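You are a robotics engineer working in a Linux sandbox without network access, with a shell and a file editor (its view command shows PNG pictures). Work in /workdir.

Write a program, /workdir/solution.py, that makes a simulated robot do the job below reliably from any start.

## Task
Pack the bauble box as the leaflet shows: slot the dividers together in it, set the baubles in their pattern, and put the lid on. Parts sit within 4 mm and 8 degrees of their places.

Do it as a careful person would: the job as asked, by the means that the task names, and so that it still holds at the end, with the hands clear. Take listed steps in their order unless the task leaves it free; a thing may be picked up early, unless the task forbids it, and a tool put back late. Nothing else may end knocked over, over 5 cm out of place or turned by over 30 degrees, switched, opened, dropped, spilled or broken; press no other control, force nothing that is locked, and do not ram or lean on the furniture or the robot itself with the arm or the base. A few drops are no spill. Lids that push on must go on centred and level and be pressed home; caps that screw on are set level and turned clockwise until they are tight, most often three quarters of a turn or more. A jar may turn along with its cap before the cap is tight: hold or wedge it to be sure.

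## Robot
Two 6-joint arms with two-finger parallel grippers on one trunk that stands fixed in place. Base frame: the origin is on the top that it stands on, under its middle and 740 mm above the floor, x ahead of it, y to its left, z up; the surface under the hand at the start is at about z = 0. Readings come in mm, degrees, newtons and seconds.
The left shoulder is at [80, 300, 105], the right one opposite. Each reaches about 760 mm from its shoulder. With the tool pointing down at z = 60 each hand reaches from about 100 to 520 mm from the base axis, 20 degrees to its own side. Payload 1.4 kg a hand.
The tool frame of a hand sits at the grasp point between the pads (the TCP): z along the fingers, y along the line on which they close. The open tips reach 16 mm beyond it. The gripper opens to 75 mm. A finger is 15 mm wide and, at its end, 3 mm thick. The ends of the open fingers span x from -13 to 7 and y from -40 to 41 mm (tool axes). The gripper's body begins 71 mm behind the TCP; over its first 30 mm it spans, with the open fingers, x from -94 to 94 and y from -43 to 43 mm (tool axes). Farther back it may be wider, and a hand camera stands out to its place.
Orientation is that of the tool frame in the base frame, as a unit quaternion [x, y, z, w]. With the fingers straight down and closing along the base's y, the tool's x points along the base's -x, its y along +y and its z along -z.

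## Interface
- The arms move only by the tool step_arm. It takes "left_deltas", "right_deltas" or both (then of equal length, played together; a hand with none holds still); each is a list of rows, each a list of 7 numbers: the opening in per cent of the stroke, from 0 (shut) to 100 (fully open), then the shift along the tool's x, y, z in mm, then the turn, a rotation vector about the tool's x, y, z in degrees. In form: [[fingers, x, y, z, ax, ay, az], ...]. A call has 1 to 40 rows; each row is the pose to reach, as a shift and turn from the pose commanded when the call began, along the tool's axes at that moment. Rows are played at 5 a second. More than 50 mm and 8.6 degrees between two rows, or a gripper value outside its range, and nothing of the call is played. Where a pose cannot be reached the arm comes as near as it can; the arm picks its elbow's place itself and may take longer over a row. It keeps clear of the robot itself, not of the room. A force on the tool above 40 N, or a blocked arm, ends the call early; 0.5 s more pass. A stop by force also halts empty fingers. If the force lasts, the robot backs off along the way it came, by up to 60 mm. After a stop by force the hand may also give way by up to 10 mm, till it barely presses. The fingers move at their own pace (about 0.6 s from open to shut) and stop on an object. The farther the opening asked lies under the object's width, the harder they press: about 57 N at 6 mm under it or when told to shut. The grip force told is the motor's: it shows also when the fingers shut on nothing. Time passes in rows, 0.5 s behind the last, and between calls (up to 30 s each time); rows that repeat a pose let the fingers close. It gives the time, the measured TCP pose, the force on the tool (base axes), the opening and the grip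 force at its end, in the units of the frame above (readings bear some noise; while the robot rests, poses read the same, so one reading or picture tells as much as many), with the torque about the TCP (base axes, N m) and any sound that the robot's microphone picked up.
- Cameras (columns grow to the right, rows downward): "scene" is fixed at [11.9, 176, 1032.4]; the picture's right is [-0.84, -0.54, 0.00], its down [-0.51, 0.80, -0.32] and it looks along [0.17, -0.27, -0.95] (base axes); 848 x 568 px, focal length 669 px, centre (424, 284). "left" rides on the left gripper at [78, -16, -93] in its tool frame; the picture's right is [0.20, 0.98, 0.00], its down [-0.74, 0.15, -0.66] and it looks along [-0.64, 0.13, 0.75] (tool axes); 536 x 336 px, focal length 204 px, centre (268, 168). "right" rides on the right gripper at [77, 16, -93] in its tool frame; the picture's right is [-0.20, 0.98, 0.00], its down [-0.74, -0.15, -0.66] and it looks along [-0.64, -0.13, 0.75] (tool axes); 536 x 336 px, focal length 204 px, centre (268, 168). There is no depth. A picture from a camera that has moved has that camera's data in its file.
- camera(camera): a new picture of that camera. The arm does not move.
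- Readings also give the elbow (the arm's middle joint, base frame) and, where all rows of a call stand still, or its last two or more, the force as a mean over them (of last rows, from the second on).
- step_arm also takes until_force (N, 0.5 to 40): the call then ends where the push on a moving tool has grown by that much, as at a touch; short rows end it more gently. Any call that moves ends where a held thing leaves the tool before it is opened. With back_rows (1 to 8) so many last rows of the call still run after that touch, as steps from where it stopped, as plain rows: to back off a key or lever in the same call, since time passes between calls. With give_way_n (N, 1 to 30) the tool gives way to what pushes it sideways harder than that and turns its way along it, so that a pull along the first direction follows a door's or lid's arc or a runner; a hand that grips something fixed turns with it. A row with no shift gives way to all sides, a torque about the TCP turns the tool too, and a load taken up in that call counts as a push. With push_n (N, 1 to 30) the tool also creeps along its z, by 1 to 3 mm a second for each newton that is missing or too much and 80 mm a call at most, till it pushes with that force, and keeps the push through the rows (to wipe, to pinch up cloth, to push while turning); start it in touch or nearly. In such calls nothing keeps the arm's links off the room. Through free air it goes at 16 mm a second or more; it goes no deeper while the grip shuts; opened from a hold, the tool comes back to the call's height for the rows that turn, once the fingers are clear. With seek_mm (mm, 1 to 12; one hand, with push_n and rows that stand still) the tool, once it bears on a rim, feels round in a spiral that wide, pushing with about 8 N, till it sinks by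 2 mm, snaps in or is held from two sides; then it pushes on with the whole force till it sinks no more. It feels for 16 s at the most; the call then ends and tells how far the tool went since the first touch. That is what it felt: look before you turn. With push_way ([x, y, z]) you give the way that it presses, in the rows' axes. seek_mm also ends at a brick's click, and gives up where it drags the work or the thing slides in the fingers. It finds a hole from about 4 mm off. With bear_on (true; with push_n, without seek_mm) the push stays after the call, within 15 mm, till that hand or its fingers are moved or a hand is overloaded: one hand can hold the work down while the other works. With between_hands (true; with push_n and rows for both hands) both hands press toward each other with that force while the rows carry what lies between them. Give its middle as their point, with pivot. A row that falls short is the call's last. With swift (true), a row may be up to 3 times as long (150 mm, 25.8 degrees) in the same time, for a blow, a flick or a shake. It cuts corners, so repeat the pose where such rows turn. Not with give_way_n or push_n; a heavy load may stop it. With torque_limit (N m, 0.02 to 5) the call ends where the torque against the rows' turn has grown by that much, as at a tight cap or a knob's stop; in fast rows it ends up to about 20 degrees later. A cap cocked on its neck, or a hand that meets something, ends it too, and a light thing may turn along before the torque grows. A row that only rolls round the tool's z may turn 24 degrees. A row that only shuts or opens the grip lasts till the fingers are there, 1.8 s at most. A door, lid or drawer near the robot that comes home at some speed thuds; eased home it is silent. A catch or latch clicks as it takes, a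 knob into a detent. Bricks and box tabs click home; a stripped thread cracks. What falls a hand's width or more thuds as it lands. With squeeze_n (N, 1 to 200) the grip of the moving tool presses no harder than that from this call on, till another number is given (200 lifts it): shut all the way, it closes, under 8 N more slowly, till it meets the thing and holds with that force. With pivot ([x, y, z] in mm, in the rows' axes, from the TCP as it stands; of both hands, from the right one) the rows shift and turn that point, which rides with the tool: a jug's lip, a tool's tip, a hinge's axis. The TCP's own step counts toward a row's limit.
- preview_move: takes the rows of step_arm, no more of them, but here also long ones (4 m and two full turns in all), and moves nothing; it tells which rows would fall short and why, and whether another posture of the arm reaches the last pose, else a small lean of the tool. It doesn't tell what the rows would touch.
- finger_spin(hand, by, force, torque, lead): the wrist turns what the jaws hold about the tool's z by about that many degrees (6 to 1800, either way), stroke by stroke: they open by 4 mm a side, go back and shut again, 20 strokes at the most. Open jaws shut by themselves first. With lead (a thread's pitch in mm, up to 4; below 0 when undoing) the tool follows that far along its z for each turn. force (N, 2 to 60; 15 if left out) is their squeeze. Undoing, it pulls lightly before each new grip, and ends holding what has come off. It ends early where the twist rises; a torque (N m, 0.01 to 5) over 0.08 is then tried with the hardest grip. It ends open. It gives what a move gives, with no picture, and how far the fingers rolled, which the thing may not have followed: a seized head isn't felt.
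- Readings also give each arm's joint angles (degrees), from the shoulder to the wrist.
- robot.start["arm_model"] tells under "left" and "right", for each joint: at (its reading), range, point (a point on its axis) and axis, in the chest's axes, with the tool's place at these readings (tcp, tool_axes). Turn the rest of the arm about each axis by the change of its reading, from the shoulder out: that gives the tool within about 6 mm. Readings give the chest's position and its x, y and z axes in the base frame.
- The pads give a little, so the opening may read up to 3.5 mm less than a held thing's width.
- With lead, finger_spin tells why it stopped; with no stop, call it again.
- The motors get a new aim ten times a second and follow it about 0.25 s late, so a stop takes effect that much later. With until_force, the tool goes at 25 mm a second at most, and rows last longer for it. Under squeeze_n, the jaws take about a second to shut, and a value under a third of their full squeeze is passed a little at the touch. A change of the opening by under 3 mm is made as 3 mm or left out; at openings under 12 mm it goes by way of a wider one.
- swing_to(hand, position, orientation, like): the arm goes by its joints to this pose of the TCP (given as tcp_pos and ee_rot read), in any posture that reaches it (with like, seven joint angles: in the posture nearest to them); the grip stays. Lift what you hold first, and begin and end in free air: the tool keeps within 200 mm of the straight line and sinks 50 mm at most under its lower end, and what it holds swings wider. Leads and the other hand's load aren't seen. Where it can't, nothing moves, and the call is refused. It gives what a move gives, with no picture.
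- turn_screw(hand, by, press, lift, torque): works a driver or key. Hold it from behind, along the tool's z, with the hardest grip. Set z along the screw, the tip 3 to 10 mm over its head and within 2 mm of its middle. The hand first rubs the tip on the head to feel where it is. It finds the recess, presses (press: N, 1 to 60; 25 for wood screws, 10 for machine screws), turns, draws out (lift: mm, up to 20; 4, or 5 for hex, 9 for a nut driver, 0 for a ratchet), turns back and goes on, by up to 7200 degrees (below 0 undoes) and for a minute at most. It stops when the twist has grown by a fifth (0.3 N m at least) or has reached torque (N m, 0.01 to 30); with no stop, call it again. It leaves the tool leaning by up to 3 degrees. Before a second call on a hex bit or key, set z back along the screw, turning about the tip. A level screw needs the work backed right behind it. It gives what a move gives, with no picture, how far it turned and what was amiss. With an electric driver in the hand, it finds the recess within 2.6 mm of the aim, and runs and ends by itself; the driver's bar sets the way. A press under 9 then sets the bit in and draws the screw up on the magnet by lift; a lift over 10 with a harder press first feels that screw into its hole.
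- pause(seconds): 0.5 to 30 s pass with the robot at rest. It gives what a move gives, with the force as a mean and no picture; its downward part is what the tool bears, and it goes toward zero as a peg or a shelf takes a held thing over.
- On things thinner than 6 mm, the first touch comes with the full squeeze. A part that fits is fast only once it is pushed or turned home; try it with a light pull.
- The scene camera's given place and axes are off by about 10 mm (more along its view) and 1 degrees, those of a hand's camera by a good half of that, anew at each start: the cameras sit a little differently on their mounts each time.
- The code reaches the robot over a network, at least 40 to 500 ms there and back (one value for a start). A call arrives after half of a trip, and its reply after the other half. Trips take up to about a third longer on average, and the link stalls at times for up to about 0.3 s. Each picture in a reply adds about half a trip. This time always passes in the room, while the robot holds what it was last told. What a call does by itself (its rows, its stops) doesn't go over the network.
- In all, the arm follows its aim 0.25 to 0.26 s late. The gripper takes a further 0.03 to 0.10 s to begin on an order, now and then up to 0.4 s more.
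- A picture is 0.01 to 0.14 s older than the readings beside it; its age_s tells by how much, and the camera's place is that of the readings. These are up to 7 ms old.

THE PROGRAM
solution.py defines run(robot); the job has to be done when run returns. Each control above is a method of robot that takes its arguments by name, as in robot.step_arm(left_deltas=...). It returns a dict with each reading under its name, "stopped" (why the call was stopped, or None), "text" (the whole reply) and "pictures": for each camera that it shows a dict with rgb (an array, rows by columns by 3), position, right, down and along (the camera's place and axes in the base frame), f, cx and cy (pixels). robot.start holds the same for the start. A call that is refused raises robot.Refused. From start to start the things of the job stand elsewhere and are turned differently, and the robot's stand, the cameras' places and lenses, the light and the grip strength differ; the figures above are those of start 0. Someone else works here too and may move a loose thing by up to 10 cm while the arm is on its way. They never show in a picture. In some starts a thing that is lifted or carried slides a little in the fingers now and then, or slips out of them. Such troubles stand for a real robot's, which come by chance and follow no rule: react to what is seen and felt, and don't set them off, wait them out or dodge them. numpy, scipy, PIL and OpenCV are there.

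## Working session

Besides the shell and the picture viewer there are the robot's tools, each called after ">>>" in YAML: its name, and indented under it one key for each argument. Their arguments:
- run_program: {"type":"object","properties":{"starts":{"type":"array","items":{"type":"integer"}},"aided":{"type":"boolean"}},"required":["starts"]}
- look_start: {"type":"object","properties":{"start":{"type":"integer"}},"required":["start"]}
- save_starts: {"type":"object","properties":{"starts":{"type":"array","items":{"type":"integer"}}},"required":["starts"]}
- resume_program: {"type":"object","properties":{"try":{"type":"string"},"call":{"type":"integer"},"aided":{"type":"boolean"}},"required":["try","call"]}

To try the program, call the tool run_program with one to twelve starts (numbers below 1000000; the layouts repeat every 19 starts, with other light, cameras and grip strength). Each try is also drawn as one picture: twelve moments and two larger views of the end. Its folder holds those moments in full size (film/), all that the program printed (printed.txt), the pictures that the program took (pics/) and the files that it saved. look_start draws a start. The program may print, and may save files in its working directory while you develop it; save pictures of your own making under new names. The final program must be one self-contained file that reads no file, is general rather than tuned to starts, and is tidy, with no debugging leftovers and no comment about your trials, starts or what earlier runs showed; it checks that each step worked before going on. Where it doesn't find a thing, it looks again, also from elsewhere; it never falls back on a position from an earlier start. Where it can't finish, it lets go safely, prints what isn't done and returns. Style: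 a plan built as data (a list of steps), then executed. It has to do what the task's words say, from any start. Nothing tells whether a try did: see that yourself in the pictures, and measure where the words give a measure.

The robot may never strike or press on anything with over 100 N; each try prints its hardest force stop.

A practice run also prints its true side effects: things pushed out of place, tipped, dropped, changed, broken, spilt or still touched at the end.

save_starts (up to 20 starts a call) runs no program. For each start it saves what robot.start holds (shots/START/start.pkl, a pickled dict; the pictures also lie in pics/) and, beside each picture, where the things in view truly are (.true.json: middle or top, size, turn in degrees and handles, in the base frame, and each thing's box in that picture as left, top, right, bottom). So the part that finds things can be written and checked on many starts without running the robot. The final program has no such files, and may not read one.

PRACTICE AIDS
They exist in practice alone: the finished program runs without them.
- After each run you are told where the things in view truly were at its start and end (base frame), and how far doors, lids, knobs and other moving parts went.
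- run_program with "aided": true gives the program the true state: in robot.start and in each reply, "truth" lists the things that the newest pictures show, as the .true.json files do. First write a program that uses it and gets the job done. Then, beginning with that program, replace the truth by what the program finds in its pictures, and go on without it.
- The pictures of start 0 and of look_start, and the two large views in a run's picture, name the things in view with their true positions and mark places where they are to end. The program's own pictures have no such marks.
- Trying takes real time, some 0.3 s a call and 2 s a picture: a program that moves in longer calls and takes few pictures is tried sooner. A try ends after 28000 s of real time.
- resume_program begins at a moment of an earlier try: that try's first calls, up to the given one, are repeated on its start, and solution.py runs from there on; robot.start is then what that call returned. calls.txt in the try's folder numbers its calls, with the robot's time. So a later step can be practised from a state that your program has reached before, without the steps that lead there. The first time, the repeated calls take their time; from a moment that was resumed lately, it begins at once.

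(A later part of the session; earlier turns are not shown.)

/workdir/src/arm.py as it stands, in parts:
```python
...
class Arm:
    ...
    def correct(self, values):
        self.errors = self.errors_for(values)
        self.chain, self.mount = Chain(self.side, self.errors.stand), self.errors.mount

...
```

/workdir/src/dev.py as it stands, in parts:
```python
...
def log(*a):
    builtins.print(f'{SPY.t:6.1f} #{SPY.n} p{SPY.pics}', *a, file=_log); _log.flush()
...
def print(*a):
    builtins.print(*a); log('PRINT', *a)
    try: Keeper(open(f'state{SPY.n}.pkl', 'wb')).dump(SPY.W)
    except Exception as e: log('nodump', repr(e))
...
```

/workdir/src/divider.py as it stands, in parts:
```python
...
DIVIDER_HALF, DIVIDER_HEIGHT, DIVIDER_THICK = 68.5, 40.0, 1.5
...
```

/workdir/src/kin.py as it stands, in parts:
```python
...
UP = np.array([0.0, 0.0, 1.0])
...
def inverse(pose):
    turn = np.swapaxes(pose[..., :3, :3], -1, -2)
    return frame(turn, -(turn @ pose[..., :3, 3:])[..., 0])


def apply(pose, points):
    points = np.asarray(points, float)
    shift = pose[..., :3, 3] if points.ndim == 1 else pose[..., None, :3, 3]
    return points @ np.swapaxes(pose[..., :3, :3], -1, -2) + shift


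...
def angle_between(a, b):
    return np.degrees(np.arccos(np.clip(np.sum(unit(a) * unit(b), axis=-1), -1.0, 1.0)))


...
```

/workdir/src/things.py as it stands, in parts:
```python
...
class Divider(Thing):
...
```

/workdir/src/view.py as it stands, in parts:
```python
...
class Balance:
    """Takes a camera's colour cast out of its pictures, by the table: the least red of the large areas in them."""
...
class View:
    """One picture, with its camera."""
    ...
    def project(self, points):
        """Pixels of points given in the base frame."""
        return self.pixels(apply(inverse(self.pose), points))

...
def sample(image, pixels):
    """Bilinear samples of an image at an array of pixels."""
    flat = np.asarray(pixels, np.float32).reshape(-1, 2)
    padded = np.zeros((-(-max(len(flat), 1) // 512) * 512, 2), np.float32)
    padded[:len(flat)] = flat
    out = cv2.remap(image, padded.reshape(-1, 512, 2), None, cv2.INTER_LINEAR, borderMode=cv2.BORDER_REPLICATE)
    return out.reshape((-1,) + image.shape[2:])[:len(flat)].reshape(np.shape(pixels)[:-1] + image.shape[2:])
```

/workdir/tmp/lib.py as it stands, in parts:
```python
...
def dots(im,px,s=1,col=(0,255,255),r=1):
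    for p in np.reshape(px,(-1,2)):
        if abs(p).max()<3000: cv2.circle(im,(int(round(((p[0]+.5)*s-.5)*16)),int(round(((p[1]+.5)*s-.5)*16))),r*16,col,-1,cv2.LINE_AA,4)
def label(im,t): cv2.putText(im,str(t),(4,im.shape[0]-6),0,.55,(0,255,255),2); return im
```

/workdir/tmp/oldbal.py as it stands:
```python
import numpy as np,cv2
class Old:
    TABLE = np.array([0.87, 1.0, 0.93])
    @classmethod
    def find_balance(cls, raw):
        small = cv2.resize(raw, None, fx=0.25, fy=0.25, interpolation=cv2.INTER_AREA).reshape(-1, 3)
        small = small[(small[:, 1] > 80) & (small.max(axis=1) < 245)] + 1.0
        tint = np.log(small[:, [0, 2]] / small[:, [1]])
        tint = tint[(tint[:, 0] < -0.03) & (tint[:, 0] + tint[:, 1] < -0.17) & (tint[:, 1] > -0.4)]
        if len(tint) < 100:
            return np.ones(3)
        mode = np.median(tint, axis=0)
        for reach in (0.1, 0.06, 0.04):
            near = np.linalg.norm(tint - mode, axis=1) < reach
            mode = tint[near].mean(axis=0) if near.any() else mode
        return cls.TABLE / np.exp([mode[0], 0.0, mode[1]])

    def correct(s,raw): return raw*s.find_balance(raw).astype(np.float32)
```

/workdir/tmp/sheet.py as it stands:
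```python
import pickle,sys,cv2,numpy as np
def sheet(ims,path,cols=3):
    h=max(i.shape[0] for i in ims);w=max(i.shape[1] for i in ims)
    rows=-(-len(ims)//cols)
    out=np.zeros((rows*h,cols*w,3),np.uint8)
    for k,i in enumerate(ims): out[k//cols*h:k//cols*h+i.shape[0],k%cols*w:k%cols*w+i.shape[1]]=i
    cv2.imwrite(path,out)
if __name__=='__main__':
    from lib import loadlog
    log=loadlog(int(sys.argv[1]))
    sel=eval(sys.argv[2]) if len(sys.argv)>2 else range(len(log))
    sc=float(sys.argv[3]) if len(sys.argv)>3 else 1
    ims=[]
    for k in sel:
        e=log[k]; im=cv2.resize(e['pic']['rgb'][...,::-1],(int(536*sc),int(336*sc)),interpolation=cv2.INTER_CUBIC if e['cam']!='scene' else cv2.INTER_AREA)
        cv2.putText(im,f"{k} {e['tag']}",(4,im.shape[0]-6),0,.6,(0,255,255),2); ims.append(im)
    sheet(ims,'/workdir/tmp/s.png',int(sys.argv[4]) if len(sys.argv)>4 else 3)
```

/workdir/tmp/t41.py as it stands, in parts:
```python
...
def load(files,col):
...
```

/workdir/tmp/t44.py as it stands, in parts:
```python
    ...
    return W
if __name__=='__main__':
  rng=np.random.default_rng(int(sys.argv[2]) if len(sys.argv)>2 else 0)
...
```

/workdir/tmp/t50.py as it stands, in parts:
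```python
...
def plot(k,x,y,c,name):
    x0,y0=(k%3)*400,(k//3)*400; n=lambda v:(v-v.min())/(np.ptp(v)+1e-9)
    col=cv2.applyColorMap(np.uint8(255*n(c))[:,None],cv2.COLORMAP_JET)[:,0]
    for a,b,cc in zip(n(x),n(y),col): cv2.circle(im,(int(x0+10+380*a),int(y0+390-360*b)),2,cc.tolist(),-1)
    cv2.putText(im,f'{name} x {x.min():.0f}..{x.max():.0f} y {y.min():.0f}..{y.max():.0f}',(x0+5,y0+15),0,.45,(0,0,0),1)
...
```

```bash
cd /workdir && cat src/fit.py src/divider.py src/view.py src/tips.py; cat tmp/lib.py
```

```text
# Fitting edge models to pictures.


class Edge:
    """A straight edge of a model; its colour lies on the side opposite to 'out'."""

    def __init__(self, a, b, out, colour, brighter, weight=1.0, spacing=3.0):
        self.a, self.b, self.out = np.array(a, float), np.array(b, float), np.array(out, float)
        self.colour, self.brighter, self.weight, self.spacing = colour, brighter, weight, spacing


def shadowed(points, eye, blocks):
    """Which points are hidden from the eye by blocks given as (low corner, high corner)."""
    if not len(blocks):
        return np.zeros(len(points), bool)
    blocks = np.asarray(blocks, float)
    way = (points - eye)[:, None, :]
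    way = np.where(np.abs(way) < 1e-6, 1e-6, way)
    first, second = (blocks[:, 0] + 0.15 - eye) / way, (blocks[:, 1] - 0.15 - eye) / way
    enter, leave = np.minimum(first, second).max(axis=2), np.maximum(first, second).min(axis=2)
    return ((enter < leave) & (enter < 1.0) & (leave > 0.0)).any(axis=1)


def edge_samples(view, pose, edge, blocks=(), covered=None):
    """Model points along an edge that are in sight, with their pixels and outward normals."""
    ends = apply(pose, [edge.a, edge.b])
    if ends[:, 2].max() < 25.0:
        return None
    length = np.linalg.norm(np.diff(view.pixels(np.c_[ends[:, :2], np.maximum(ends[:, 2], 25.0)]), axis=0))
    count = int(np.clip(length / edge.spacing, 2, 60))
    points = edge.a + np.outer((np.arange(count) + 0.5) / count, edge.b - edge.a)
    seen = apply(pose, points)
    pixels = view.pixels(seen)
    keep = (seen[:, 2] > 25.0) & view.inside(pixels) & ~shadowed(points, inverse(pose)[:3, 3], blocks)
    if covered is not None:
        keep &= sample(covered, pixels) < 0.3
    if keep.sum() < 2 or length < 3.0:
        return None
    points, pixels = points[keep], pixels[keep]
    along = unit(pixels[-1] - pixels[0])
    normal = np.array([-along[1], along[0]])
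    outward = view.pixels(apply(pose, points[len(points) // 2] + 0.1 * edge.out)) - pixels[len(points) // 2]
    return points, pixels, normal * (1.0 if normal @ outward > 0 else -1.0)


def edge_response(view, edge, pixels, normal, reach):
    """Strength of the wanted edge at each offset along the normal."""
    offsets = np.arange(-reach - 1.5, reach + 1.51, 0.5)
    spots = pixels[:, None, :] + offsets[None, :, None] * normal
    along = np.array([normal[1], -normal[0]])
    image = view.rosy if edge.colour == "pink" else view.grey
    grey = sum(sample(image, spots + k * along) for k in (-1.0, 0.0, 1.0)) / 3.0
    step = (grey[:, 1:-5] + grey[:, 2:-4] - grey[:, 4:-2] - grey[:, 5:-1]) / (2.0 * view.level)
    step = step * edge.brighter if edge.brighter else np.abs(step)
    shade = sample(view.shade(edge.colour), spots)
    gate = np.maximum(shade[:, :-6], shade[:, 1:-5])
    gate = cv2.dilate(gate, np.ones((1, 3), np.uint8))
    gate = gate * view.inside(spots[:, 3:-3], 1.0)
    return offsets[3:-3], step, gate


def match_edges(view, pose, edges, reach, blocks=(), covered=None, whole=False):
    """Finds the edges in the picture: rows of model point, normal, target offset, weight and edge number."""
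    rows, looked = [], np.zeros(len(edges))
    for number, edge in enumerate(edges):
        found = edge_samples(view, pose, edge, blocks, covered)
        if found is None:
            continue
        points, pixels, normal = found
        looked[number] = len(points)
        offsets, step, gate = edge_response(view, edge, pixels, normal, reach)
        score = np.maximum(step, 0.0) * gate
        index = np.arange(len(points))
        if whole and len(points) >= 6:
            ends = np.arange(0, len(offsets), 2)
            share = np.linalg.norm(pixels - pixels[0], axis=1) / np.linalg.norm(pixels[-1] - pixels[0])
            path = np.rint(ends[:, None, None] * (1 - share) + ends[None, :, None] * share).astype(int)
            total = np.minimum(cv2.dilate(score, np.ones((1, 3), np.uint8)), 0.2)[index, path].sum(axis=2)
            total *= 1.0 - 0.15 * (offsets[ends, None] ** 2 + offsets[None, ends] ** 2) / reach ** 2
            line = path[np.unravel_index(np.argmax(total), total.shape)]
            score = score * (np.abs(np.arange(len(offsets)) - line[:, None]) <= 3)
        best = np.argmax(np.sqrt(score) * (1.0 - 0.5 * (offsets / reach) ** 2), axis=1)
        best = np.clip(best, 1, len(offsets) - 2)
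        for _ in range(2):
            best = np.clip(best + np.argmax(step[index[:, None], best[:, None] + [-1, 0, 1]], axis=1) - 1,
                           1, len(offsets) - 2)
        before, peak, after = (step[index, best + k] for k in (-1, 0, 1))
        good = (score[index, best] > 0.03) & (peak >= before) & (peak >= after)
        shift = offsets[best] + 0.25 * (after - before) / np.maximum(2 * peak - before - after, 1e-6)
        weight = edge.weight * np.minimum(score[index, best] / 0.1, 1.0)
        rows.append(np.c_[points, np.tile(normal, (len(points), 1)), pixels @ normal + shift, weight,
                          np.full(len(points), number)][good])
    return (np.vstack(rows) if rows else np.zeros((0, 8))), looked


def misses(view, pose, rows):
    return np.sum(view.pixels(apply(pose, rows[:, :3])) * rows[:, 3:5], axis=1) - rows[:, 5]


def solve_pose(view, pose, rows, prior, spread, scale):
    """Robust least squares for the model's pose in the camera and for how far glare moves its edges outward."""
    stiff = np.diag(1.0 / np.asarray(spread, float) ** 2)
    total, glare = stiff, 0.0
    for tolerance in (4 * scale, 2 * scale, scale, scale, scale):
        miss = misses(view, pose, rows) + glare
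        seen = apply(pose, rows[:, :3])
        slope = np.c_[rows[:, 3:5], -np.sum(rows[:, 3:5] * seen[:, :2], axis=1) / seen[:, 2]]
        slope = (slope * view.f / seen[:, 2:]) @ pose[:3, :3]
        jacobian = np.c_[np.radians(np.cross(rows[:, :3], slope)), slope, np.ones(len(rows))]
        weight = 2.0 * rows[:, 6] / (1.0 + (miss / tolerance) ** 2) ** 2
        total = jacobian.T @ (jacobian * weight[:, None]) + stiff
        step = np.linalg.solve(total, jacobian.T @ (weight * miss) + stiff @ np.r_[offset_from(prior, pose), glare])
        pose, glare = pose @ twist(-step[:6]), np.clip(glare - step[6], 0.0, 1.0)
    return pose, glare, np.linalg.inv(total)[:6, :6]


class Fit:
    """A model's pose in a camera, and how well the picture bears it out."""

    def __init__(self, view, pose, edges, spread, reaches, covered=None, blocks=(), glare=0.001):
        prior, spread = pose, [*spread, glare]
        for reach in reaches:
            wanted = edges(pose) if callable(edges) else edges
            rows, looked = match_edges(view, pose, wanted, reach, blocks, covered, whole=reach > 3)
            pose, glare, self.covariance = solve_pose(view, pose, rows, prior, spread, 0.5 + 0.12 * reach)
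        self.pose, self.looked, good = pose, looked, np.abs(misses(view, pose, rows) + glare) < 0.9
        self.hits = np.bincount(rows[good, 7].astype(int), minlength=len(looked))
        self.support = self.hits.sum() / max(looked.sum(), 1.0)
        self.place = view.pose @ pose


# Seeing the dividers.

DIVIDER_HALF, DIVIDER_HEIGHT, DIVIDER_THICK = 68.5, 40.0, 1.5
BOARD_TOP, GROOVE_FLOOR = 16.0, 6.0


def divider_edges(colour, low):
    """The outline of the face toward the camera, down to the given height, as a function of the pose."""
    def edges(pose):
        eye = inverse(pose)[:3, 3]
        y, found = DIVIDER_THICK * np.sign(eye[1]), []
        whole = [(-DIVIDER_HALF + 3, DIVIDER_HALF - 3)]
        parts = [(-DIVIDER_HALF + 3, -LANE - 5), (-LANE + 5, LANE - 5), (LANE + 5, DIVIDER_HALF - 3)]
        for side in (-1, 1):
            ends = [[side * DIVIDER_HALF, y, z] for z in (low + 3.5, DIVIDER_HEIGHT - 2)]
            found.append(Edge(*ends, [side, 0, 0], colour, -1, spacing=1.5))
        for z, out, spans in ((DIVIDER_HEIGHT, 1, parts if colour == "red" else whole),
                              (low, -1, whole if colour == "red" else parts)):
            found += [Edge([a, y, z], [b, y, z], [0, 0, out], colour, -1) for a, b in spans]
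        return found

    return edges


def fit_standing_divider(view, guess, colour, reaches=(8, 4, 2), spread=12.0):
    """A divider that stands in its groove near the guess, or None."""
    fit = Fit(view, inverse(view.pose) @ guess, divider_edges(colour, BOARD_TOP - GROOVE_FLOOR),
              [1.0, 0.4, spread / 2, spread, spread, 1.0], reaches, view.covered())
    upright = angle_between(fit.place[:3, 2], UP) < 6 and abs(fit.place[2, 3] - GROOVE_FLOOR) < 4
    return fit if upright and fit.support > 0.5 and fit.hits.sum() > 25 and fit.hits[:2].max() >= 2 else None


def find_dividers(view, colour, allowed):
    """All standing dividers of a colour that show most of a face, with at least one end."""
    (low, low_sight), (high, high_sight) = (view.from_above(view.shade(colour), z) for z in (21.0, 41.0))
    ridge = np.prod([cv2.dilate(part, np.ones((2, 2), np.uint8)) for part in (low, high)], axis=0) * allowed
    if (ridge > 0.3).sum() < 20:
        return []
    window = tuple(slice(max(cells.min() - 20, 0), cells.max() + 21) for cells in np.nonzero(ridge > 0.3))
    evidence = np.float32((ridge - 0.3) * low_sight * high_sight)[window]
    spots = CELL * np.stack(np.meshgrid(*[np.arange(-28, 29)] * 2, indexing="ij"), axis=2)
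    yaws, scores, places = np.arange(0.0, 180.0, 3.0), [], MAP[window]
    for yaw in yaws:
        along, across = np.moveaxis(np.abs(spots @ rz(yaw)[:2, :2]), 2, 0)
        line = np.maximum(1 - across / CELL, 0.0) * ((along < DIVIDER_HALF) * 2.0 - (along < DIVIDER_HALF + 15))
        line = np.float32(line / line[line > 0].sum())
        scores.append(cv2.filter2D(evidence, -1, line, borderType=cv2.BORDER_CONSTANT))
    best, turns, found = np.max(scores, axis=0), np.argmax(scores, axis=0), []
    for _ in range(5):
        cell = np.unravel_index(np.argmax(best), best.shape)
        if best[cell] < 0.25:
            break
        guess = flat_pose(*places[cell], GROOVE_FLOOR, yaws[turns[cell]])
        best[(np.abs((places - places[cell]) @ guess[:2, :2]) < [110, 20]).all(axis=2)] = 0.0
        fit = fit_standing_divider(view, guess, colour)
        if fit is not None and fit.support > 0.75 and fit.hits[:2].max() >= 4 and (fit.hits >= fit.looked / 3).all():
            found.append(fit)
    return found


# Pictures and their colours.

CELL = 3.0
MAP = np.stack(np.meshgrid(np.arange(-30.0, 650.0, CELL), np.arange(-650.0, 750.0, CELL), indexing="ij"), axis=2)


def ramp(value, low, high):
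    return np.clip((value - low) / (high - low), 0.0, 1.0)


def picture_pose(picture):
    axes = np.column_stack([picture["right"], picture["down"], picture["along"]])
    return frame(Rotation.from_matrix(axes).as_matrix(), picture["position"])


class Balance:
    """Takes a camera's colour cast out of its pictures, by the table: the least red of the large areas in them."""

    TABLE = np.array([0.87, 1.0, 0.93])

    def __init__(self):
        self.tints = np.log(self.TABLE[None, ::2])

    def correct(self, raw):
        small = cv2.resize(raw, None, fx=0.25, fy=0.25, interpolation=cv2.INTER_AREA).reshape(-1, 3)
        small = small[(small[:, 1] > 80) & (small.max(axis=1) < 245)] + 1.0
        latest = np.log(small[:, ::2] / small[:, 1:2])
        self.tints = np.r_[self.tints, latest[::5]]
        mode = np.median(self.tints[self.tints[:, 0] <= np.percentile(self.tints[:, 0], 20)], axis=0)
        for tints, reach in itertools.product((self.tints, latest), (0.06, 0.04)):
            near = np.linalg.norm(tints - mode, axis=1) < reach
            mode = tints[near].mean(axis=0) if near.sum() > 100 else mode
        rgb = raw * np.float32(self.TABLE / np.exp([mode[0], 0.0, mode[1]]))
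        return np.where(raw > 252, rgb.max(axis=2, keepdims=True), rgb)


class View:
    """One picture, with its camera."""

    def __init__(self, picture, balance, opening):
        self.rgb = balance.correct(np.asarray(picture["rgb"], np.float32))
        self.pose, self.opening = picture_pose(picture), opening
        self.f = float(picture["f"])
        self.centre = np.array([picture["cx"] - 0.5, picture["cy"] - 0.5])
        self.height, self.width = self.rgb.shape[:2]
        self.soft = cv2.GaussianBlur(self.rgb, (0, 0), 0.7)
        r, g, b = np.moveaxis(self.soft + 6.0, 2, 0)
        self.warm, self.blue, self.top = np.log(r / g), np.log(b / g), self.soft.max(axis=2)
        self.table = (np.hypot(self.warm + 0.135, self.blue + 0.07) < 0.075) & (self.top > 45)
        self.level = float(np.percentile(g[self.table], 70)) if self.table.sum() > 500 else 180.0
        self.grey, self.rosy = self.rgb @ np.float32([0.4, 0.5, 0.1]), self.rgb @ np.float32([0.5, -1.0, 0.5])
        self.maps = {}

    def shade(self, name):
        """How much each pixel looks like the named colour, from 0 to 1."""
        if name not in self.maps:
            warm, blue, light = self.warm, self.blue, self.top / self.level
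            self.maps[name] = {
                "red": lambda: ramp(warm, 0.55, 0.95) * ramp(blue, -0.9, -0.6),
                "green": lambda: ramp(-warm, 0.25, 0.45) * ramp(-blue, 0.15, 0.35),
                "gold": lambda: ramp(-blue, 0.6, 0.9) * ramp(-warm, -0.9, -0.65) * ramp(warm, -0.25, -0.1),
                "silver": lambda: ramp(light, 0.36, 0.48) * ramp(blue, -0.085, -0.045) * ramp(warm, -0.115, -0.075)
                * ramp(-warm, -0.14, -0.08) * ramp(-blue, -0.16, -0.1),
                "wood": lambda: ramp(warm, 0.0, 0.05) * ramp(-warm, -0.35, -0.25) * ramp(-blue, 0.14, 0.2)
                * ramp(blue, -0.65, -0.5),
                "pink": lambda: ramp(warm, 0.2, 0.32) * ramp(-warm, -1.0, -0.8) * ramp(blue, 0.02, 0.1),
                "pale": lambda: ramp(light, 0.55, 0.8) * ramp(blue, -0.26, -0.18) * ramp(warm, -0.11, -0.04)
                * ramp(-warm, -0.3, -0.2),
                "plain": lambda: ramp(light, 0.25, 0.4) * ramp(blue, -0.24, -0.17) * ramp(warm, -0.09, -0.03)
                * ramp(-warm, -0.3, -0.2),
                "black": lambda: ramp(-light, -0.5, -0.38) * ramp(-np.hypot(warm, blue), -0.55, -0.4),
            }[name]().astype(np.float32)
        return self.maps[name]

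    def pixels(self, points):
        """Pixels of points given in the camera's frame."""
        points = np.asarray(points, float)
        return self.centre + self.f * points[..., :2] / np.maximum(points[..., 2:], 0.01)

    def rays(self, pixels):
        flat = (np.asarray(pixels, float) - self.centre) / self.f
        rays = np.concatenate([flat, np.ones_like(flat[..., :1])], axis=-1)
        return rays / np.linalg.norm(rays, axis=-1, keepdims=True)

    def inside(self, pixels, border=2.0):
        return ((pixels[..., 0] > border) & (pixels[..., 0] < self.width - 1 - border)
                & (pixels[..., 1] > border) & (pixels[..., 1] < self.height - 1 - border))

    def project(self, points):
        """Pixels of points given in the base frame."""
        return self.pixels(apply(inverse(self.pose), points))

    def covered(self):
        """Where the hand hides the view."""
        if "covered" not in self.maps:
            rows, columns = np.indices(self.top.shape) - self.centre[::-1, None, None]
            hand = (rows > -62) & (np.abs(columns) < 62 + 1.2 * self.opening + 0.85 * rows)
            _, labels = cv2.connectedComponents(np.uint8(hand & (self.shade("black") > 0.5)))
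            rooted = np.isin(labels, labels[-3:, 150:-150]) & (labels > 0)
            self.maps["covered"] = cv2.dilate(rooted.astype(np.float32), np.ones((5, 5), np.uint8))
        return self.maps["covered"]

    def hide(self, points):
        """Counts what lies behind a convex thing, or a stack of them, given by its corners, as hidden too."""
        for corners in np.reshape(points, (-1,) + points.shape[-2:]):
            outline = cv2.convexHull(np.int32(np.clip(self.project(corners), -2000, 2000)))
            cv2.polylines(cv2.fillConvexPoly(self.covered(), outline, 1.0), [outline], True, 1.0, 5)

    def clear(self, pixels):
        return self.inside(pixels) & (sample(self.covered(), pixels) < 0.5)

    def from_above(self, image, z):
        """An image laid out on the level plane at height z, on the cells of MAP, and where it is in sight."""
        seen = apply(inverse(self.pose), np.concatenate([MAP, np.full(MAP.shape[:2] + (1,), z)], axis=2))
        pixels = self.pixels(seen)
        steep = self.pose[2, 3] - z > 0.42 * np.linalg.norm(seen, axis=2)
        sight = (seen[..., 2] > 20) & steep & self.clear(pixels)
        return sample(image, pixels) * sight, sight.astype(np.float32)

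    def on_plane(self, pixels, z):
        rays = self.rays(pixels) @ self.pose[:3, :3].T
        return self.pose[:3, 3] + rays * (z - self.pose[2, 3]) / np.minimum(rays[..., 2:], -0.02)


def sample(image, pixels):
    """Bilinear samples of an image at an array of pixels."""
    flat = np.asarray(pixels, np.float32).reshape(-1, 2)
    padded = np.zeros((-(-max(len(flat), 1) // 512) * 512, 2), np.float32)
    padded[:len(flat)] = flat
    out = cv2.remap(image, padded.reshape(-1, 512, 2), None, cv2.INTER_LINEAR, borderMode=cv2.BORDER_REPLICATE)
    return out.reshape((-1,) + image.shape[2:])[:len(flat)].reshape(np.shape(pixels)[:-1] + image.shape[2:])


# Calibrating the arms and their cameras.


def find_tip(view, guess):
    """Pixel of the end of the dark finger that lies near the guess, or None."""
    x0, y0 = int(guess[0]) - 45, int(guess[1]) - 45
    patch = cv2.resize(view.grey[y0:y0 + 90, x0:x0 + 90], None, fx=4, fy=4, interpolation=cv2.INTER_CUBIC)
    black = cv2.resize(view.shade("black")[y0:y0 + 90, x0:x0 + 90], None, fx=4, fy=4) > 0.5
    count, labels, stats, _ = cv2.connectedComponentsWithStats(black.astype(np.uint8))
    rooted = [k for k in range(1, count) if stats[k, 1] + stats[k, 3] == len(labels) and stats[k, 1] > 8]
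    if not rooted:
        return None
    finger = labels == max(rooted, key=lambda k: stats[k, 3])
    row = int(np.argmax(finger.any(axis=1)))
    column = int(np.mean(np.nonzero(finger[row])[0]))
    if row < 20 or row > 325 or not 30 < column < 330:
        return None
    near = patch[row - 20:row + 28, column - 28:column + 28]
    behind, dark = near[:8], np.percentile(near[-12:], 10)
    if behind.std() > 0.06 * view.level or behind.mean() < dark + 0.35 * view.level:
        return None
    inside = near < (behind.mean() + dark) / 2
    top = int(np.argmax(inside.any(axis=1)))
    across = np.nonzero(inside[min(top + 6, len(inside) - 1)])[0]
    if not 6 <= len(across) <= 36:
        return None
    return np.array([x0 + (column - 28 + across.mean() + 0.5) / 4 - 0.5, y0 + (row - 20 + top) / 4 - 0.5])
import pickle,json,glob,os,sys
for _f in open('/workdir/src/ORDER').read().split():
    if os.path.exists(f'/workdir/src/{_f}'): exec(compile(open(f'/workdir/src/{_f}').read(),_f,'exec'))
from sheet import sheet
np.set_printoptions(precision=2,suppress=True,linewidth=200)
def start(i): return pickle.load(open(f'/workdir/shots/{i}/start.pkl','rb'))
def truth(i,c='scene'): return json.load(open(f'/workdir/shots/{i}/pics/000_{c}.true.json'))['things']
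def loadlog(r,name='log'):
    f=open(glob.glob(f'/workdir/runs/{r:03d}_*/{name}.pkl')[0],'rb'); out=[]
    try:
        while True: out.append(pickle.load(f))
    except (EOFError,pickle.UnpicklingError): pass
    out=out[0] if isinstance(out[0],list) else out
    if name=='log':
        B={c:Balance() for c in ('left','right','scene')}
        for e in out: e['bal']=B[e['cam']]
    return out
from oldbal import Old
def vw(e,bal=None):
    v=View(e['pic'],bal or e.get('bal') or Old(),e.get('opening') or 75.); v.pose=e['camera']; v.tool=e['tool']; return v
def bgr(v,s=1): return cv2.resize(np.clip(v.rgb[...,::-1],0,255).astype(np.uint8),None,fx=s,fy=s,interpolation=cv2.INTER_CUBIC)
def dots(im,px,s=1,col=(0,255,255),r=1):
    for p in np.reshape(px,(-1,2)):
        if abs(p).max()<3000: cv2.circle(im,(int(round(((p[0]+.5)*s-.5)*16)),int(round(((p[1]+.5)*s-.5)*16))),r*16,col,-1,cv2.LINE_AA,4)
def label(im,t): cv2.putText(im,str(t),(4,im.shape[0]-6),0,.55,(0,255,255),2); return im
```

```bash
cd /workdir/tmp && cat ren.sh; ls ../runs | grep -E "^[0-9]{4}_l" | tr '\n' ' '; cat > t121.py <<'EOF'
from lib import *
import re
out = []
for d in sorted(glob.glob('/workdir/runs/0[2-5][0-9]_start*')):
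    if not os.path.exists(d + '/log.pkl') or int(os.path.basename(d)[:3]) < 22: continue
    f = open(d + '/log.pkl', 'rb'); L = []
    try:
        while True: L.append(pickle.load(f))
    except Exception: pass
    B = {c: Balance() for c in ('left', 'right', 'scene')}
    for i, e in enumerate(L):
        if not isinstance(e, dict): break
        if i > 70: break
        if e['cam'] == 'scene': continue
        rgb = B[e['cam']].correct(np.asarray(e['pic']['rgb'], np.float32))
        if e.get('held') and 'divider' in e['held'][0] and e.get('truth'):
            col = e['held'][0].split()[1]
            c = apply(e['tool'] @ e['held'][1], [0, 0, 20])
            T = [t for t in e['truth'] if t['name'] == col + ' divider']
            t = min(T, key=lambda t: np.linalg.norm(t['centre'] - c)) if T else None
            pic = {k: v for k, v in e['pic'].items() if k != 'rgb'}
            out.append(dict(run=os.path.basename(d), i=i, tag=e['tag'], cam=e['cam'], col=col, tool=e['tool'], camera=e['camera'], in_hand=e['held'][1], opening=e['opening'], t=t, pic=pic,
                            jpg=cv2.imencode('.png', np.clip(rgb, 0, 255).astype(np.uint8))[1]))
pickle.dump(out, open('heldset.pkl', 'wb')); print(len(out), out[0]['t'])
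EOF
timeout 570 python3 t121.py
```

```text
#!/bin/bash
# ./ren.sh 021 : links runs/021_startS as runs/21SS (number 21SS) for loadlog
for d in /workdir/runs/$1_start*; do s=${d##*start}; ln -sfn $d /workdir/runs/$((10#$1))$(printf %02d $((s%100)))_l; done
2102_l 2103_l 2104_l 2105_l 2106_l 2107_l 2109_l 2111_l 2219_l 2220_l 2225_l 2227_l 2229_l 2231_l 2232_l 2233_l 2234_l 2235_l 2236_l 2237_l 2320_l 2420_l 2520_l 2738_l 2739_l 2740_l 2741_l 2742_l 2743_l 2744_l 2745_l 2746_l 2747_l 2748_l 2749_l 2950_l 2951_l 2952_l 2953_l 2954_l 2955_l 2956_l 2961_l 2963_l 2964_l 2968_l 2973_l 3511_l 3518_l 3522_l 3526_l 3528_l 3531_l 3537_l 3547_l 3551_l 3568_l 3582_l 3596_l 4300_l 4301_l 4302_l 4303_l 4304_l 4305_l 4306_l 4307_l 4308_l 4309_l 4310_l 4311_l 4600_l 4602_l 4603_l 4609_l 4612_l 4613_l 4614_l 4615_l 4616_l 4617_l 4646_l 4653_l 4720_l 4721_l 4722_l 4723_l 4724_l 4725_l 1021 {'name': 'red divider', 'centre': [421.0, 176.0, 26.0], 'size': [137.0, 3.0, 40.0], 'yaw': -87.0, 'tilt': 0, 'foot_top_z': [6.0, 46.0]}
```

```bash
cd /workdir/tmp && cat > held.py <<'EOF'
from lib import *
S = pickle.load(open('heldset.pkl', 'rb'))
class NoBal:
    def correct(s, raw): return raw
def hv(e):
    pic = dict(e['pic'], rgb=cv2.imdecode(e['jpg'], 1))
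    v = View(pic, NoBal(), e['opening']); v.pose, v.tool = e['camera'], e['tool']; return v
G = []
for e in S:
    if e['tag'].endswith('pick') or not G or G[-1][0]['run'] != e['run']: G.append([])
    G[-1].append(e)
def dz(e):
    if e['t'] is None: return np.full(3, np.nan)
    return apply(inverse(e['tool'] @ e['in_hand']), e['t']['centre']) - [0, 0, 20]
EOF
cat > t122.py <<'EOF'
from held import *
print(len(G))
for n, g in enumerate(G):
    if len(g) < 2: continue
    d = [dz(e) - dz(g[0]) for e in g[1:3]]
    tilt = angle_between((g[1]['tool'] @ g[1]['in_hand'])[:3, 2], UP)
    if abs(d[0][2]) > 2.0 or abs(d[0][0]) > 2.5 or abs(tilt - g[1]['t']['tilt']) > 1.6 or g[0]['opening'] - g[1]['opening'] > 0.15:
        print(n, g[0]['run'], g[0]['col'], g[0]['cam'], f"pitch {angle_between(g[0]['in_hand'][:3,2], -UP):.0f}", g[0]['in_hand'][:3, 3], d[0], f'{tilt:.0f}/{g[1]["t"]["tilt"]}', [e['opening'] for e in g[:4]])
print(np.bincount([int(angle_between(g[0]['in_hand'][:3,2], -UP) / 5 + .5) for g in G]))
EOF
python3 t122.py
```

```text
328
11 022_start25 green left pitch 30 [14.46  0.   31.79] [ 0.95 -1.47 -3.8 ] 0/1 [1.6, 1.6, 1.6]
25 022_start32 red left pitch 5 [-9.11 -0.   40.73] [-1.26  0.2  -3.71] 0/2 [1.4, 1.4, 1.4]
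54 027_start40 green left pitch 25 [11.26  0.   36.62] [ 0.31 -2.32 -3.42] 0/1 [1.4, 1.4, 1.4]
76 027_start46 red left pitch 0 [-11.19  -0.    39.39] [-1.96 -0.2  -3.05] 0/2 [1.8, 1.5, 1.5]
97 029_start51 red left pitch 5 [-9.69 -0.   39.81] [-2.68  0.49 -2.68] 0/1 [1.6, 1.6, 1.6]
98 029_start51 green left pitch 25 [ 9.33  0.   32.34] [-0.83  2.73  3.29] 0/1 [1.6, 1.6, 1.6]
99 029_start51 green left pitch 40 [22.96  0.   24.19] [-1.02  2.47  2.79] 0/1 [1.6, 1.6, 1.6, 1.6]
104 029_start53 red left pitch 5 [-8.7   0.   40.42] [ 2.29  0.93 -3.6 ] 0/3 [1.9, 1.5, 1.5]
116 029_start56 red left pitch 5 [-9.7  -0.   39.83] [-0.56  1.1  -3.  ] 0/2 [1.5, 1.5, 1.5]
125 029_start63 red left pitch 10 [-7.52 -0.   37.94] [-0.25  1.37 -2.14] 0/2 [1.7, 1.4, 1.4]
134 029_start73 green right pitch 0 [-7.08 -0.   38.43] [-3.56 -0.86 -0.65] 5/5 [1.6, 1.6, 1.4]
152 035_start1028 red left pitch 5 [-9.15 -0.   40.53] [-0.17  1.47  0.24] 0/1 [1.8, 1.4, 1.4]
153 035_start1028 red left pitch 5 [-8.9  -0.   40.05] [ 0.71  1.12 -0.28] 0/1 [1.8, 1.4, 1.4]
159 035_start1031 green right pitch 25 [10.79  0.   36.63] [ 0.98 -1.12 -3.02] 1/1 [1.5, 1.5, 1.5]
184 043_start100 red left pitch 5 [-8.71  0.   39.52] [ 0.63 -0.26 -5.06] 0/4 [1.7, 1.4, 1.4, 1.4]
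195 043_start104 red left pitch 5 [-9.22 -0.   41.15] [-0.64 -0.37 -2.19] 0/1 [1.4, 1.4, 1.4]
220 043_start110 red left pitch 5 [-8.85  0.   38.69] [ 2.54  0.93 -2.47] 1/1 [1.5, 1.5, 1.5]
222 043_start110 green right pitch 25 [10.47 -0.   36.99] [-0.48  0.29 -2.44] 0/0 [1.5, 1.5, 1.5]
245 046_start112 red left pitch 10 [-7.19 -0.   41.07] [ 1.12 -1.04 -3.42] 0/3 [1.6, 1.6, 1.6]
253 046_start114 red left pitch 15 [-4.74 -0.   41.85] [ 0.27  0.95 -2.38] 0/0 [1.5, 1.5, 1.5]
272 046_start53 red left pitch 5 [-8.56  0.   39.88] [ 2.58  0.39 -6.11] 0/3 [1.5, 1.5, 1.5]
279 047_start120 green left pitch 25 [ 8.17  0.   35.12] [ 0.33 -2.19 -3.81] 0/1 [1.4, 1.4, 1.4]
284 047_start122 red left pitch 0 [-11.58  -0.    39.63] [-2.54 -0.45 -3.27] 0/2 [1.6, 1.5, 1.5]
301 048_start120 red left pitch 10 [-7.22 -0.   39.87] [ 0.26 -0.05 -0.34] 0/1 [1.6, 1.4, 1.4]
303 048_start120 green left pitch 25 [10.21  0.   35.29] [-0.29 -1.19 -2.42] 0/0 [1.4, 1.4, 1.4]
319 048_start126 green right pitch 15 [ 2.29  0.   38.25] [-2.99  1.16 -2.19] 1/1 [1.7, 1.7, 1.7]
[80 87 22 36 12 32 19 21 18  1]
```

```bash
cd /workdir/tmp && cat > t123.py <<'EOF'
from held import *
tiles = []
for n in eval(sys.argv[1]):
    for e in G[n][:2]:
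        v = hv(e); s = 2
        im = bgr(v, s)
        P = apply(v.tool @ e['in_hand'], Divider.CORNERS)
        dots(im, v.project(P), s, (0, 255, 255), 2)
        x0 = 200 * s
        im = im[0:260 * s, x0:x0 + 135 * s].copy()
        tiles.append(label(im, f"{n} {e['run'][9:]} {e['opening']}"))
while len(tiles) % 6: tiles.append(0 * tiles[0])
cv2.imwrite('s.png', np.vstack([np.hstack(tiles[i:i + 6]) for i in range(0, len(tiles), 6)]))
EOF
python3 t123.py "[184,272,245,104,11,99]"
```

```text
(no output)
```

View /workdir/tmp/s.png

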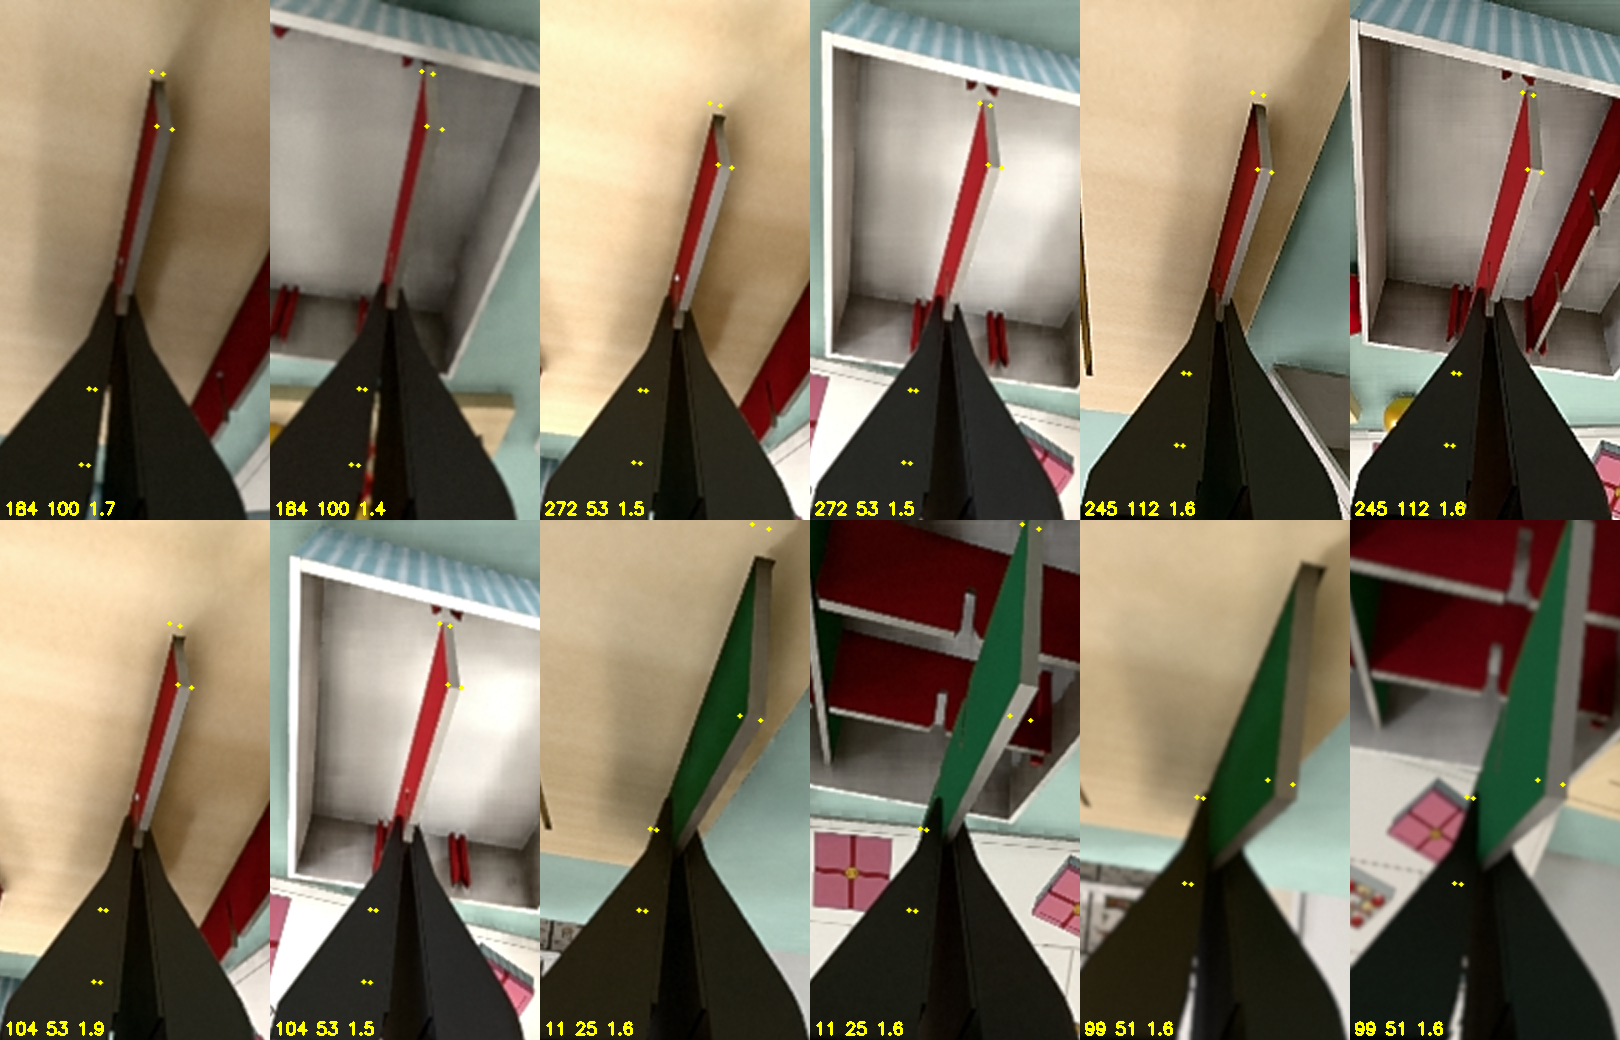

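```bash
cd /workdir && cat src/plan.py src/solids.py && grep -n "FINGER_END\b" src/*.py | head -4 && sed -n 60,177p src/kin.py
```

```text
# Choosing postures.

ALL_BELOW = 64.0


def viewpoints(arm, target, solids, distances, rays, leans=(-20, 0, 20)):
    """Joint angles from which the camera has the target in view, with the way and the distance that it looks."""
    bearing = bearing_of(target - arm.chain.base)
    turn, pitch, lean, distance, ray = grid(range(-120, 121, 20), range(-20, 41, 10), leans, distances, rays)
    axes = hand_turn(bearing + turn, pitch, lean)
    sight = np.c_[-np.sin(np.radians(ray)), 0 * ray, np.cos(np.radians(ray))]
    reach = arm.mount[:3, 3] + distance[:, None] * sight
    q = arm.chain.solve(frame(axes, target - (axes @ reach[..., None])[..., 0]))
    sight = (axes @ sight[..., None])[..., 0]
    keep = (arm.margin(q) > 3.0) & (q[:, 1] > -40.0) & (angle_between(sight, -UP) < 62.0)
    if keep.any():
        keep[keep] = arm.clearance(q[keep], solids) > 8.0
    return q[keep], sight[keep], distance[keep]


def travel(start, q):
    """About how many seconds the way between joint angles takes."""
    turns = np.abs(q - start)
    return np.maximum((turns / Arm.JOINT_PACE).max(axis=-1), (turns[..., 0] + turns[..., 5]) / 10) / 5


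def effort(arm, poses, lifts, solids, opening):
    """The cost of working at each tool pose, coming down on it from so far above; infinite where that can't be done."""
    flat, lifts = poses.reshape(-1, 4, 4), np.broadcast_to(lifts, poses.shape[:-2]).ravel()
    q = np.array([arm.chain.solve(arm.above(flat, share * lifts)) for share in (0.0, 0.12, 0.25, 0.6, 1.0)])
    margin, cost = arm.margin(q).min(axis=0), np.full(len(flat), np.inf)
    keep = (margin > 1.5) & (flat[:, 2, 2] < -0.5) & (np.abs(flat[:, 2, 1]) < 0.5)
    if keep.any():
        gap = arm.clearance(q[::2, keep], solids, opening, loaded=False).min(axis=0)
        strain = np.abs(q[0, keep, 4] - 90) / 15 + np.abs(q[0, keep, 5]) / 60 + 8 * ramp(-q[0, keep, 2], -70, -28) ** 2
        strain += 3 * ramp(np.linalg.norm((flat[keep, :3, 3] - arm.chain.base)[:, :2], axis=1), 400, 560)
        cost[keep] = np.where(gap > 0.0, 8 * ramp(-margin[keep], -10, 0) ** 2 + 20 * ramp(-gap, -7, 0) ** 2 + strain
                              + 12 * np.abs(flat[keep, 2, 1]), np.inf)
    return cost.reshape(poses.shape[:-2])


# Shapes to keep clear of.


class Solids:
    """Blocks with rounded edges, each a pose, half sizes and a radius, to keep clear of."""

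    def __init__(self, items):
        poses, halves, radii = zip(*items)
        self.back, self.halves, self.radii = inverse(np.array(poses)), np.array(halves, float), np.array(radii, float)

    def gaps(self, points):
        """Distance from each point to the nearest solid."""
        flat = np.reshape(points, (-1, 3)).astype(np.float32)
        least = np.full(len(flat), np.inf, np.float32)
        low, high = flat.min(axis=0), flat.max(axis=0)
        for back, half, radius in zip(self.back, self.halves, self.radii):
            middle = np.maximum(np.abs(apply(back, (low + high) / 2)) - half, 0.0)
            if np.linalg.norm(middle) - radius > np.linalg.norm(high - low) / 2 + 110.0:
                continue
            x, y, z = np.abs(np.float32(back[:3, :3]) @ flat.T + np.float32(back[:3, 3:])) - np.float32(half)[:, None]
            outside = np.sqrt(np.maximum(x, 0) ** 2 + np.maximum(y, 0) ** 2 + np.maximum(z, 0) ** 2)
            least = np.minimum(least, outside + np.minimum(np.maximum(np.maximum(x, y), z), 0) - np.float32(radius))
        return least.reshape(np.shape(points)[:-1])


def ball(centre, radius):
    return frame(None, centre), (0, 0, 0), radius


def rod(a, b, radius):
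    a, b = np.asarray(a, float), np.asarray(b, float)
    return frame(turn_onto(b - a), (a + b) / 2), (0, 0, np.linalg.norm(b - a) / 2), radius


def block(pose, half, height):
    """A block that stands on the origin of its pose."""
    return pose @ frame(None, [0, 0, height / 2]), (half[0], half[1], height / 2), 0.0


def hand_balls(opening, sign):
    """Balls (x, y, z, radius) in the tool frame that cover the hand: its body, then its fingers."""
    body = [[x, y, -80, 16] for x in (-80, -42, -5) for y in (-50, -17, 17, 50)]
    body += [[-44, 0, -118, 36], [-44, 0, -166, 44], [82, 18 * sign, -119, 28], [42, 8 * sign, -125, 18]]
    plate = [[4, 14, 2], [-2.5, 14, 2], [5, 7, 2], [-7.5, 7, 2], [5, -1, 2.5], [-13, -1, 2.5],
             [4, -10, 4], [-19, -10, 4], [4, -20, 5], [-27, -19, 5], [0, -32, 8], [-37, -28, 8],
             [-2, -52, 12], [-35, -50, 12], [-66, -50, 12]]
    fingers = [[x, side * (opening / 2 + radius - 0.5), z, radius] for x, z, radius in plate for side in (-1, 1)]
    return np.array(body + fingers, float)
src/calib.py:3:FINGER_END = np.array([5.7, 1.7, 16.0])
src/calib.py:84:            end = (FINGER_END + [0, arm.opening / 2, 0]) * [1, side, 1]
src/hands.py:138:    starts = frame(turn, bauble.place + 2.0 * way + (BALL - 2.5) * UP - turn @ (FINGER_END * [1, 0, 1]))
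src/things.py:257:        holds = frame(turn, np.c_[-back, 0 * back, height] - turn @ (FINGER_END * [1, 0, 1]))
    return out


def inverse(pose):
    turn = np.swapaxes(pose[..., :3, :3], -1, -2)
    return frame(turn, -(turn @ pose[..., :3, 3:])[..., 0])


def apply(pose, points):
    points = np.asarray(points, float)
    shift = pose[..., :3, 3] if points.ndim == 1 else pose[..., None, :3, 3]
    return points @ np.swapaxes(pose[..., :3, :3], -1, -2) + shift


def moved(pose, shift):
    return frame(pose[..., :3, :3], pose[..., :3, 3] + shift)


def twist(step):
    return frame(rot(step[:3]), step[3:])


def offset_from(prior, pose):
    change = inverse(prior) @ pose
    return np.r_[rotvec(change[:3, :3]), change[:3, 3]]


def unit(vec):
    return np.asarray(vec, float) / np.maximum(np.linalg.norm(vec, axis=-1, keepdims=True), 1e-12)


def wrap(angle, period=360.0):
    return (angle + period / 2) % period - period / 2


def bearing_of(vec):
    return np.degrees(np.arctan2(vec[1], vec[0]))


def yaw_of(pose):
    return bearing_of(pose[:3, 0])


def angle_between(a, b):
    return np.degrees(np.arccos(np.clip(np.sum(unit(a) * unit(b), axis=-1), -1.0, 1.0)))


def turn_onto(way):
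    """The least turn that takes the z axis onto a direction."""
    return rot(unit(np.cross(UP, way)) * angle_between(UP, way))


def flat_pose(x, y, z, yaw):
    return frame(rz(yaw), [x, y, z])


def grid(*choices):
    """Every combination of the choices, as one array for each."""
    return np.array(list(itertools.product(*choices)), float).T


def hand_turn(heading, pitch=0.0, lean=0.0):
    """Tool axes: the camera looks along the heading; pitch swings the fingertips that way."""
    return rz(heading) @ rx(lean) @ ry(-pitch) @ DOWN


class Chain:
    """Closed-form kinematics of one arm."""

    UPPER, FORE, WRIST = 264.0, np.array([245.0, 0.0, 60.0]), 74.0
    WRIST_IN_TOOL = np.array([-44.0, 0.0, -166.3])
    LOW = np.array([-148.0, -88.0, 28.0, -88.0, 2.0, -118.0])
    HIGH = np.array([173.0, 118.0, 175.0, 88.0, 178.0, 118.0])

    def __init__(self, side, stand=np.eye(4)):
        self.sign, self.stand = -1.0 if side == "left" else 1.0, stand
        self.base = np.array([60.0, -300.0 * self.sign, 105.0])

    def solve(self, pose):
        """Joint angles for a tool pose; beyond reach the elbow comes out of its range."""
        pose = inverse(self.stand) @ pose
        x, y, z = np.moveaxis(apply(pose, self.WRIST_IN_TOOL) - self.base, -1, 0)
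        bearing = np.degrees(np.arctan2(y, x))
        m = rz(-bearing) @ pose[..., :3, :3] @ DOWN
        pitch = np.arctan2(m[..., 0, 2], m[..., 2, 2])
        lean = -np.degrees(np.arcsin(np.clip(m[..., 1, 2], -1, 1)))
        roll = np.degrees(np.arctan2(m[..., 1, 0], m[..., 1, 1]))
        out, up = np.hypot(x, y) - 20.0 + self.WRIST * np.sin(pitch), z + self.WRIST * np.cos(pitch)
        span, fore = np.maximum(np.hypot(out, up), 1.0), np.linalg.norm(self.FORE)
        at_shoulder = np.arccos(np.clip((self.UPPER ** 2 + span ** 2 - fore ** 2) / (2 * self.UPPER * span), -1, 1))
        at_elbow = np.arccos(np.clip((self.UPPER ** 2 + fore ** 2 - span ** 2) / (2 * self.UPPER * fore), -1, 1))
        q2 = np.degrees(np.arctan2(out, up) - at_shoulder)
        q3 = 180.0 - np.degrees(at_elbow - np.arctan2(self.FORE[2], self.FORE[0]))
        return np.stack([self.sign * bearing, q2, q3, np.degrees(pitch) + 180.0 - q2 - q3,
                         90.0 - self.sign * lean, -self.sign * roll], axis=-1)

    def links(self, q):
        """Places of shoulder, elbow and wrist hinge, and the tool pose."""
        q1, q2, q3, q4, q5, q6 = np.moveaxis(np.asarray(q, float), -1, 0)
        turn = rz(self.sign * q1)
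        shoulder = self.base + 20.0 * turn[..., 0]
        elbow = shoulder + self.UPPER * (turn @ ry(q2))[..., 2]
        hinge = elbow + turn @ ry(q2 + q3 - 90) @ self.FORE
        turn = turn @ ry(q2 + q3 + q4 - 180)
        axes = turn @ rx(-self.sign * (q5 - 90)) @ rz(-self.sign * q6) @ DOWN
        tool = frame(axes, hinge - self.WRIST * turn[..., 2] - axes @ self.WRIST_IN_TOOL)
        turn, shift = self.stand[:3, :3].T, self.stand[:3, 3]
        return shoulder @ turn + shift, elbow @ turn + shift, hinge @ turn + shift, self.stand @ tool

    def tool(self, q):
        return self.links(q)[3]

    def from_upper_arm(self, q, balls, ahead):
        """Least gap of balls (x, y, z, radius) in the tool frame to a line so far ahead of the upper arm's axis."""
        shoulder, _, _, tool = self.links(q)
        upper = frame(self.stand[:3, :3] @ rz(self.sign * q[..., 0]) @ ry(q[..., 1]), shoulder)
        x, y, z = np.moveaxis(apply(inverse(upper) @ tool, balls[:, :3]), -1, 0)
        return (np.sqrt((x - ahead) ** 2 + y ** 2 + (z - np.clip(z, 10.0, self.UPPER)) ** 2) - balls[:, 3]).min(axis=-1)
```

```bash
cd /workdir/tmp && cat > t124.py <<'EOF'
from held import *
def crossing(view, in_hand):
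    """Where the top edge passes out of sight between the fingers, in mm along it"""
    along = np.arange(-45.0, 15.0, 0.25)
    spots = np.stack(np.broadcast_arrays(along[:, None], np.linspace(-1.5, 1.5, 5), DIVIDER_HEIGHT), axis=-1)
    grey = sample(view.soft.min(axis=2), view.project(apply(view.tool @ in_hand, spots))).max(axis=1)
    return along, grey
if __name__ == '__main__':
    import matplotlib; matplotlib.use('Agg'); import matplotlib.pyplot as plt
    ns = [184,272,245,104,11,99,25,54,76,116,125,159,0,1,2,3,4,5,6,7]
    f, ax = plt.subplots(4, 5, figsize=(16, 10))
    for a, n in zip(ax.flat, ns):
        for e in G[n][:2]:
            a.plot(*crossing(hv(e), G[n][0]['in_hand']))
        a.set_title(f"{n} {G[n][0]['col']} p{angle_between(G[n][0]['in_hand'][:3,2], -UP):.0f}")
    f.tight_layout(); f.savefig('s.png')
EOF
python3 t124.py
```

```text
Traceback (most recent call last):
  File "/workdir/tmp/t124.py", line 9, in <module>
    import matplotlib; matplotlib.use('Agg'); import matplotlib.pyplot as plt
    ^^^^^^^^^^^^^^^^^
ModuleNotFoundError: No module named 'matplotlib'
```

```bash
cd /workdir/tmp && cat > t124.py <<'EOF'
from held import *
def crossing(view, in_hand):
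    along = np.arange(-45.0, 15.0, 0.25)
    spots = np.stack(np.broadcast_arrays(along[:, None], np.linspace(-1.5, 1.5, 5), DIVIDER_HEIGHT), axis=-1)
    grey = sample(view.soft.min(axis=2), view.project(apply(view.tool @ in_hand, spots))).max(axis=1)
    return along, grey
if __name__ == '__main__':
    ns = [184,272,245,104,11,99,25,54,76,116,125,159,0,1,2,3,4,5,6,7]
    tiles = []
    for n in ns:
        im = np.full((200, 300, 3), 255, np.uint8)
        for e, c in zip(G[n][:2], ((255, 0, 0), (0, 0, 255))):
            a, g = crossing(hv(e), G[n][0]['in_hand'])
            cv2.polylines(im, [np.int32(np.c_[(a + 45) * 5, 199 - g * 0.75])], False, c, 1)
        cv2.putText(im, f"{n} {G[n][0]['col']} p{angle_between(G[n][0]['in_hand'][:3,2], -UP):.0f}", (150, 15), 0, .5, (0, 0, 0)); cv2.rectangle(im, (0, 0), (299, 199), (0, 0, 0)); tiles.append(im)
    cv2.imwrite('s.png', np.vstack([np.hstack(tiles[i:i + 5]) for i in range(0, len(tiles), 5)]))
EOF
python3 t124.py
```

```text
(no output)
```

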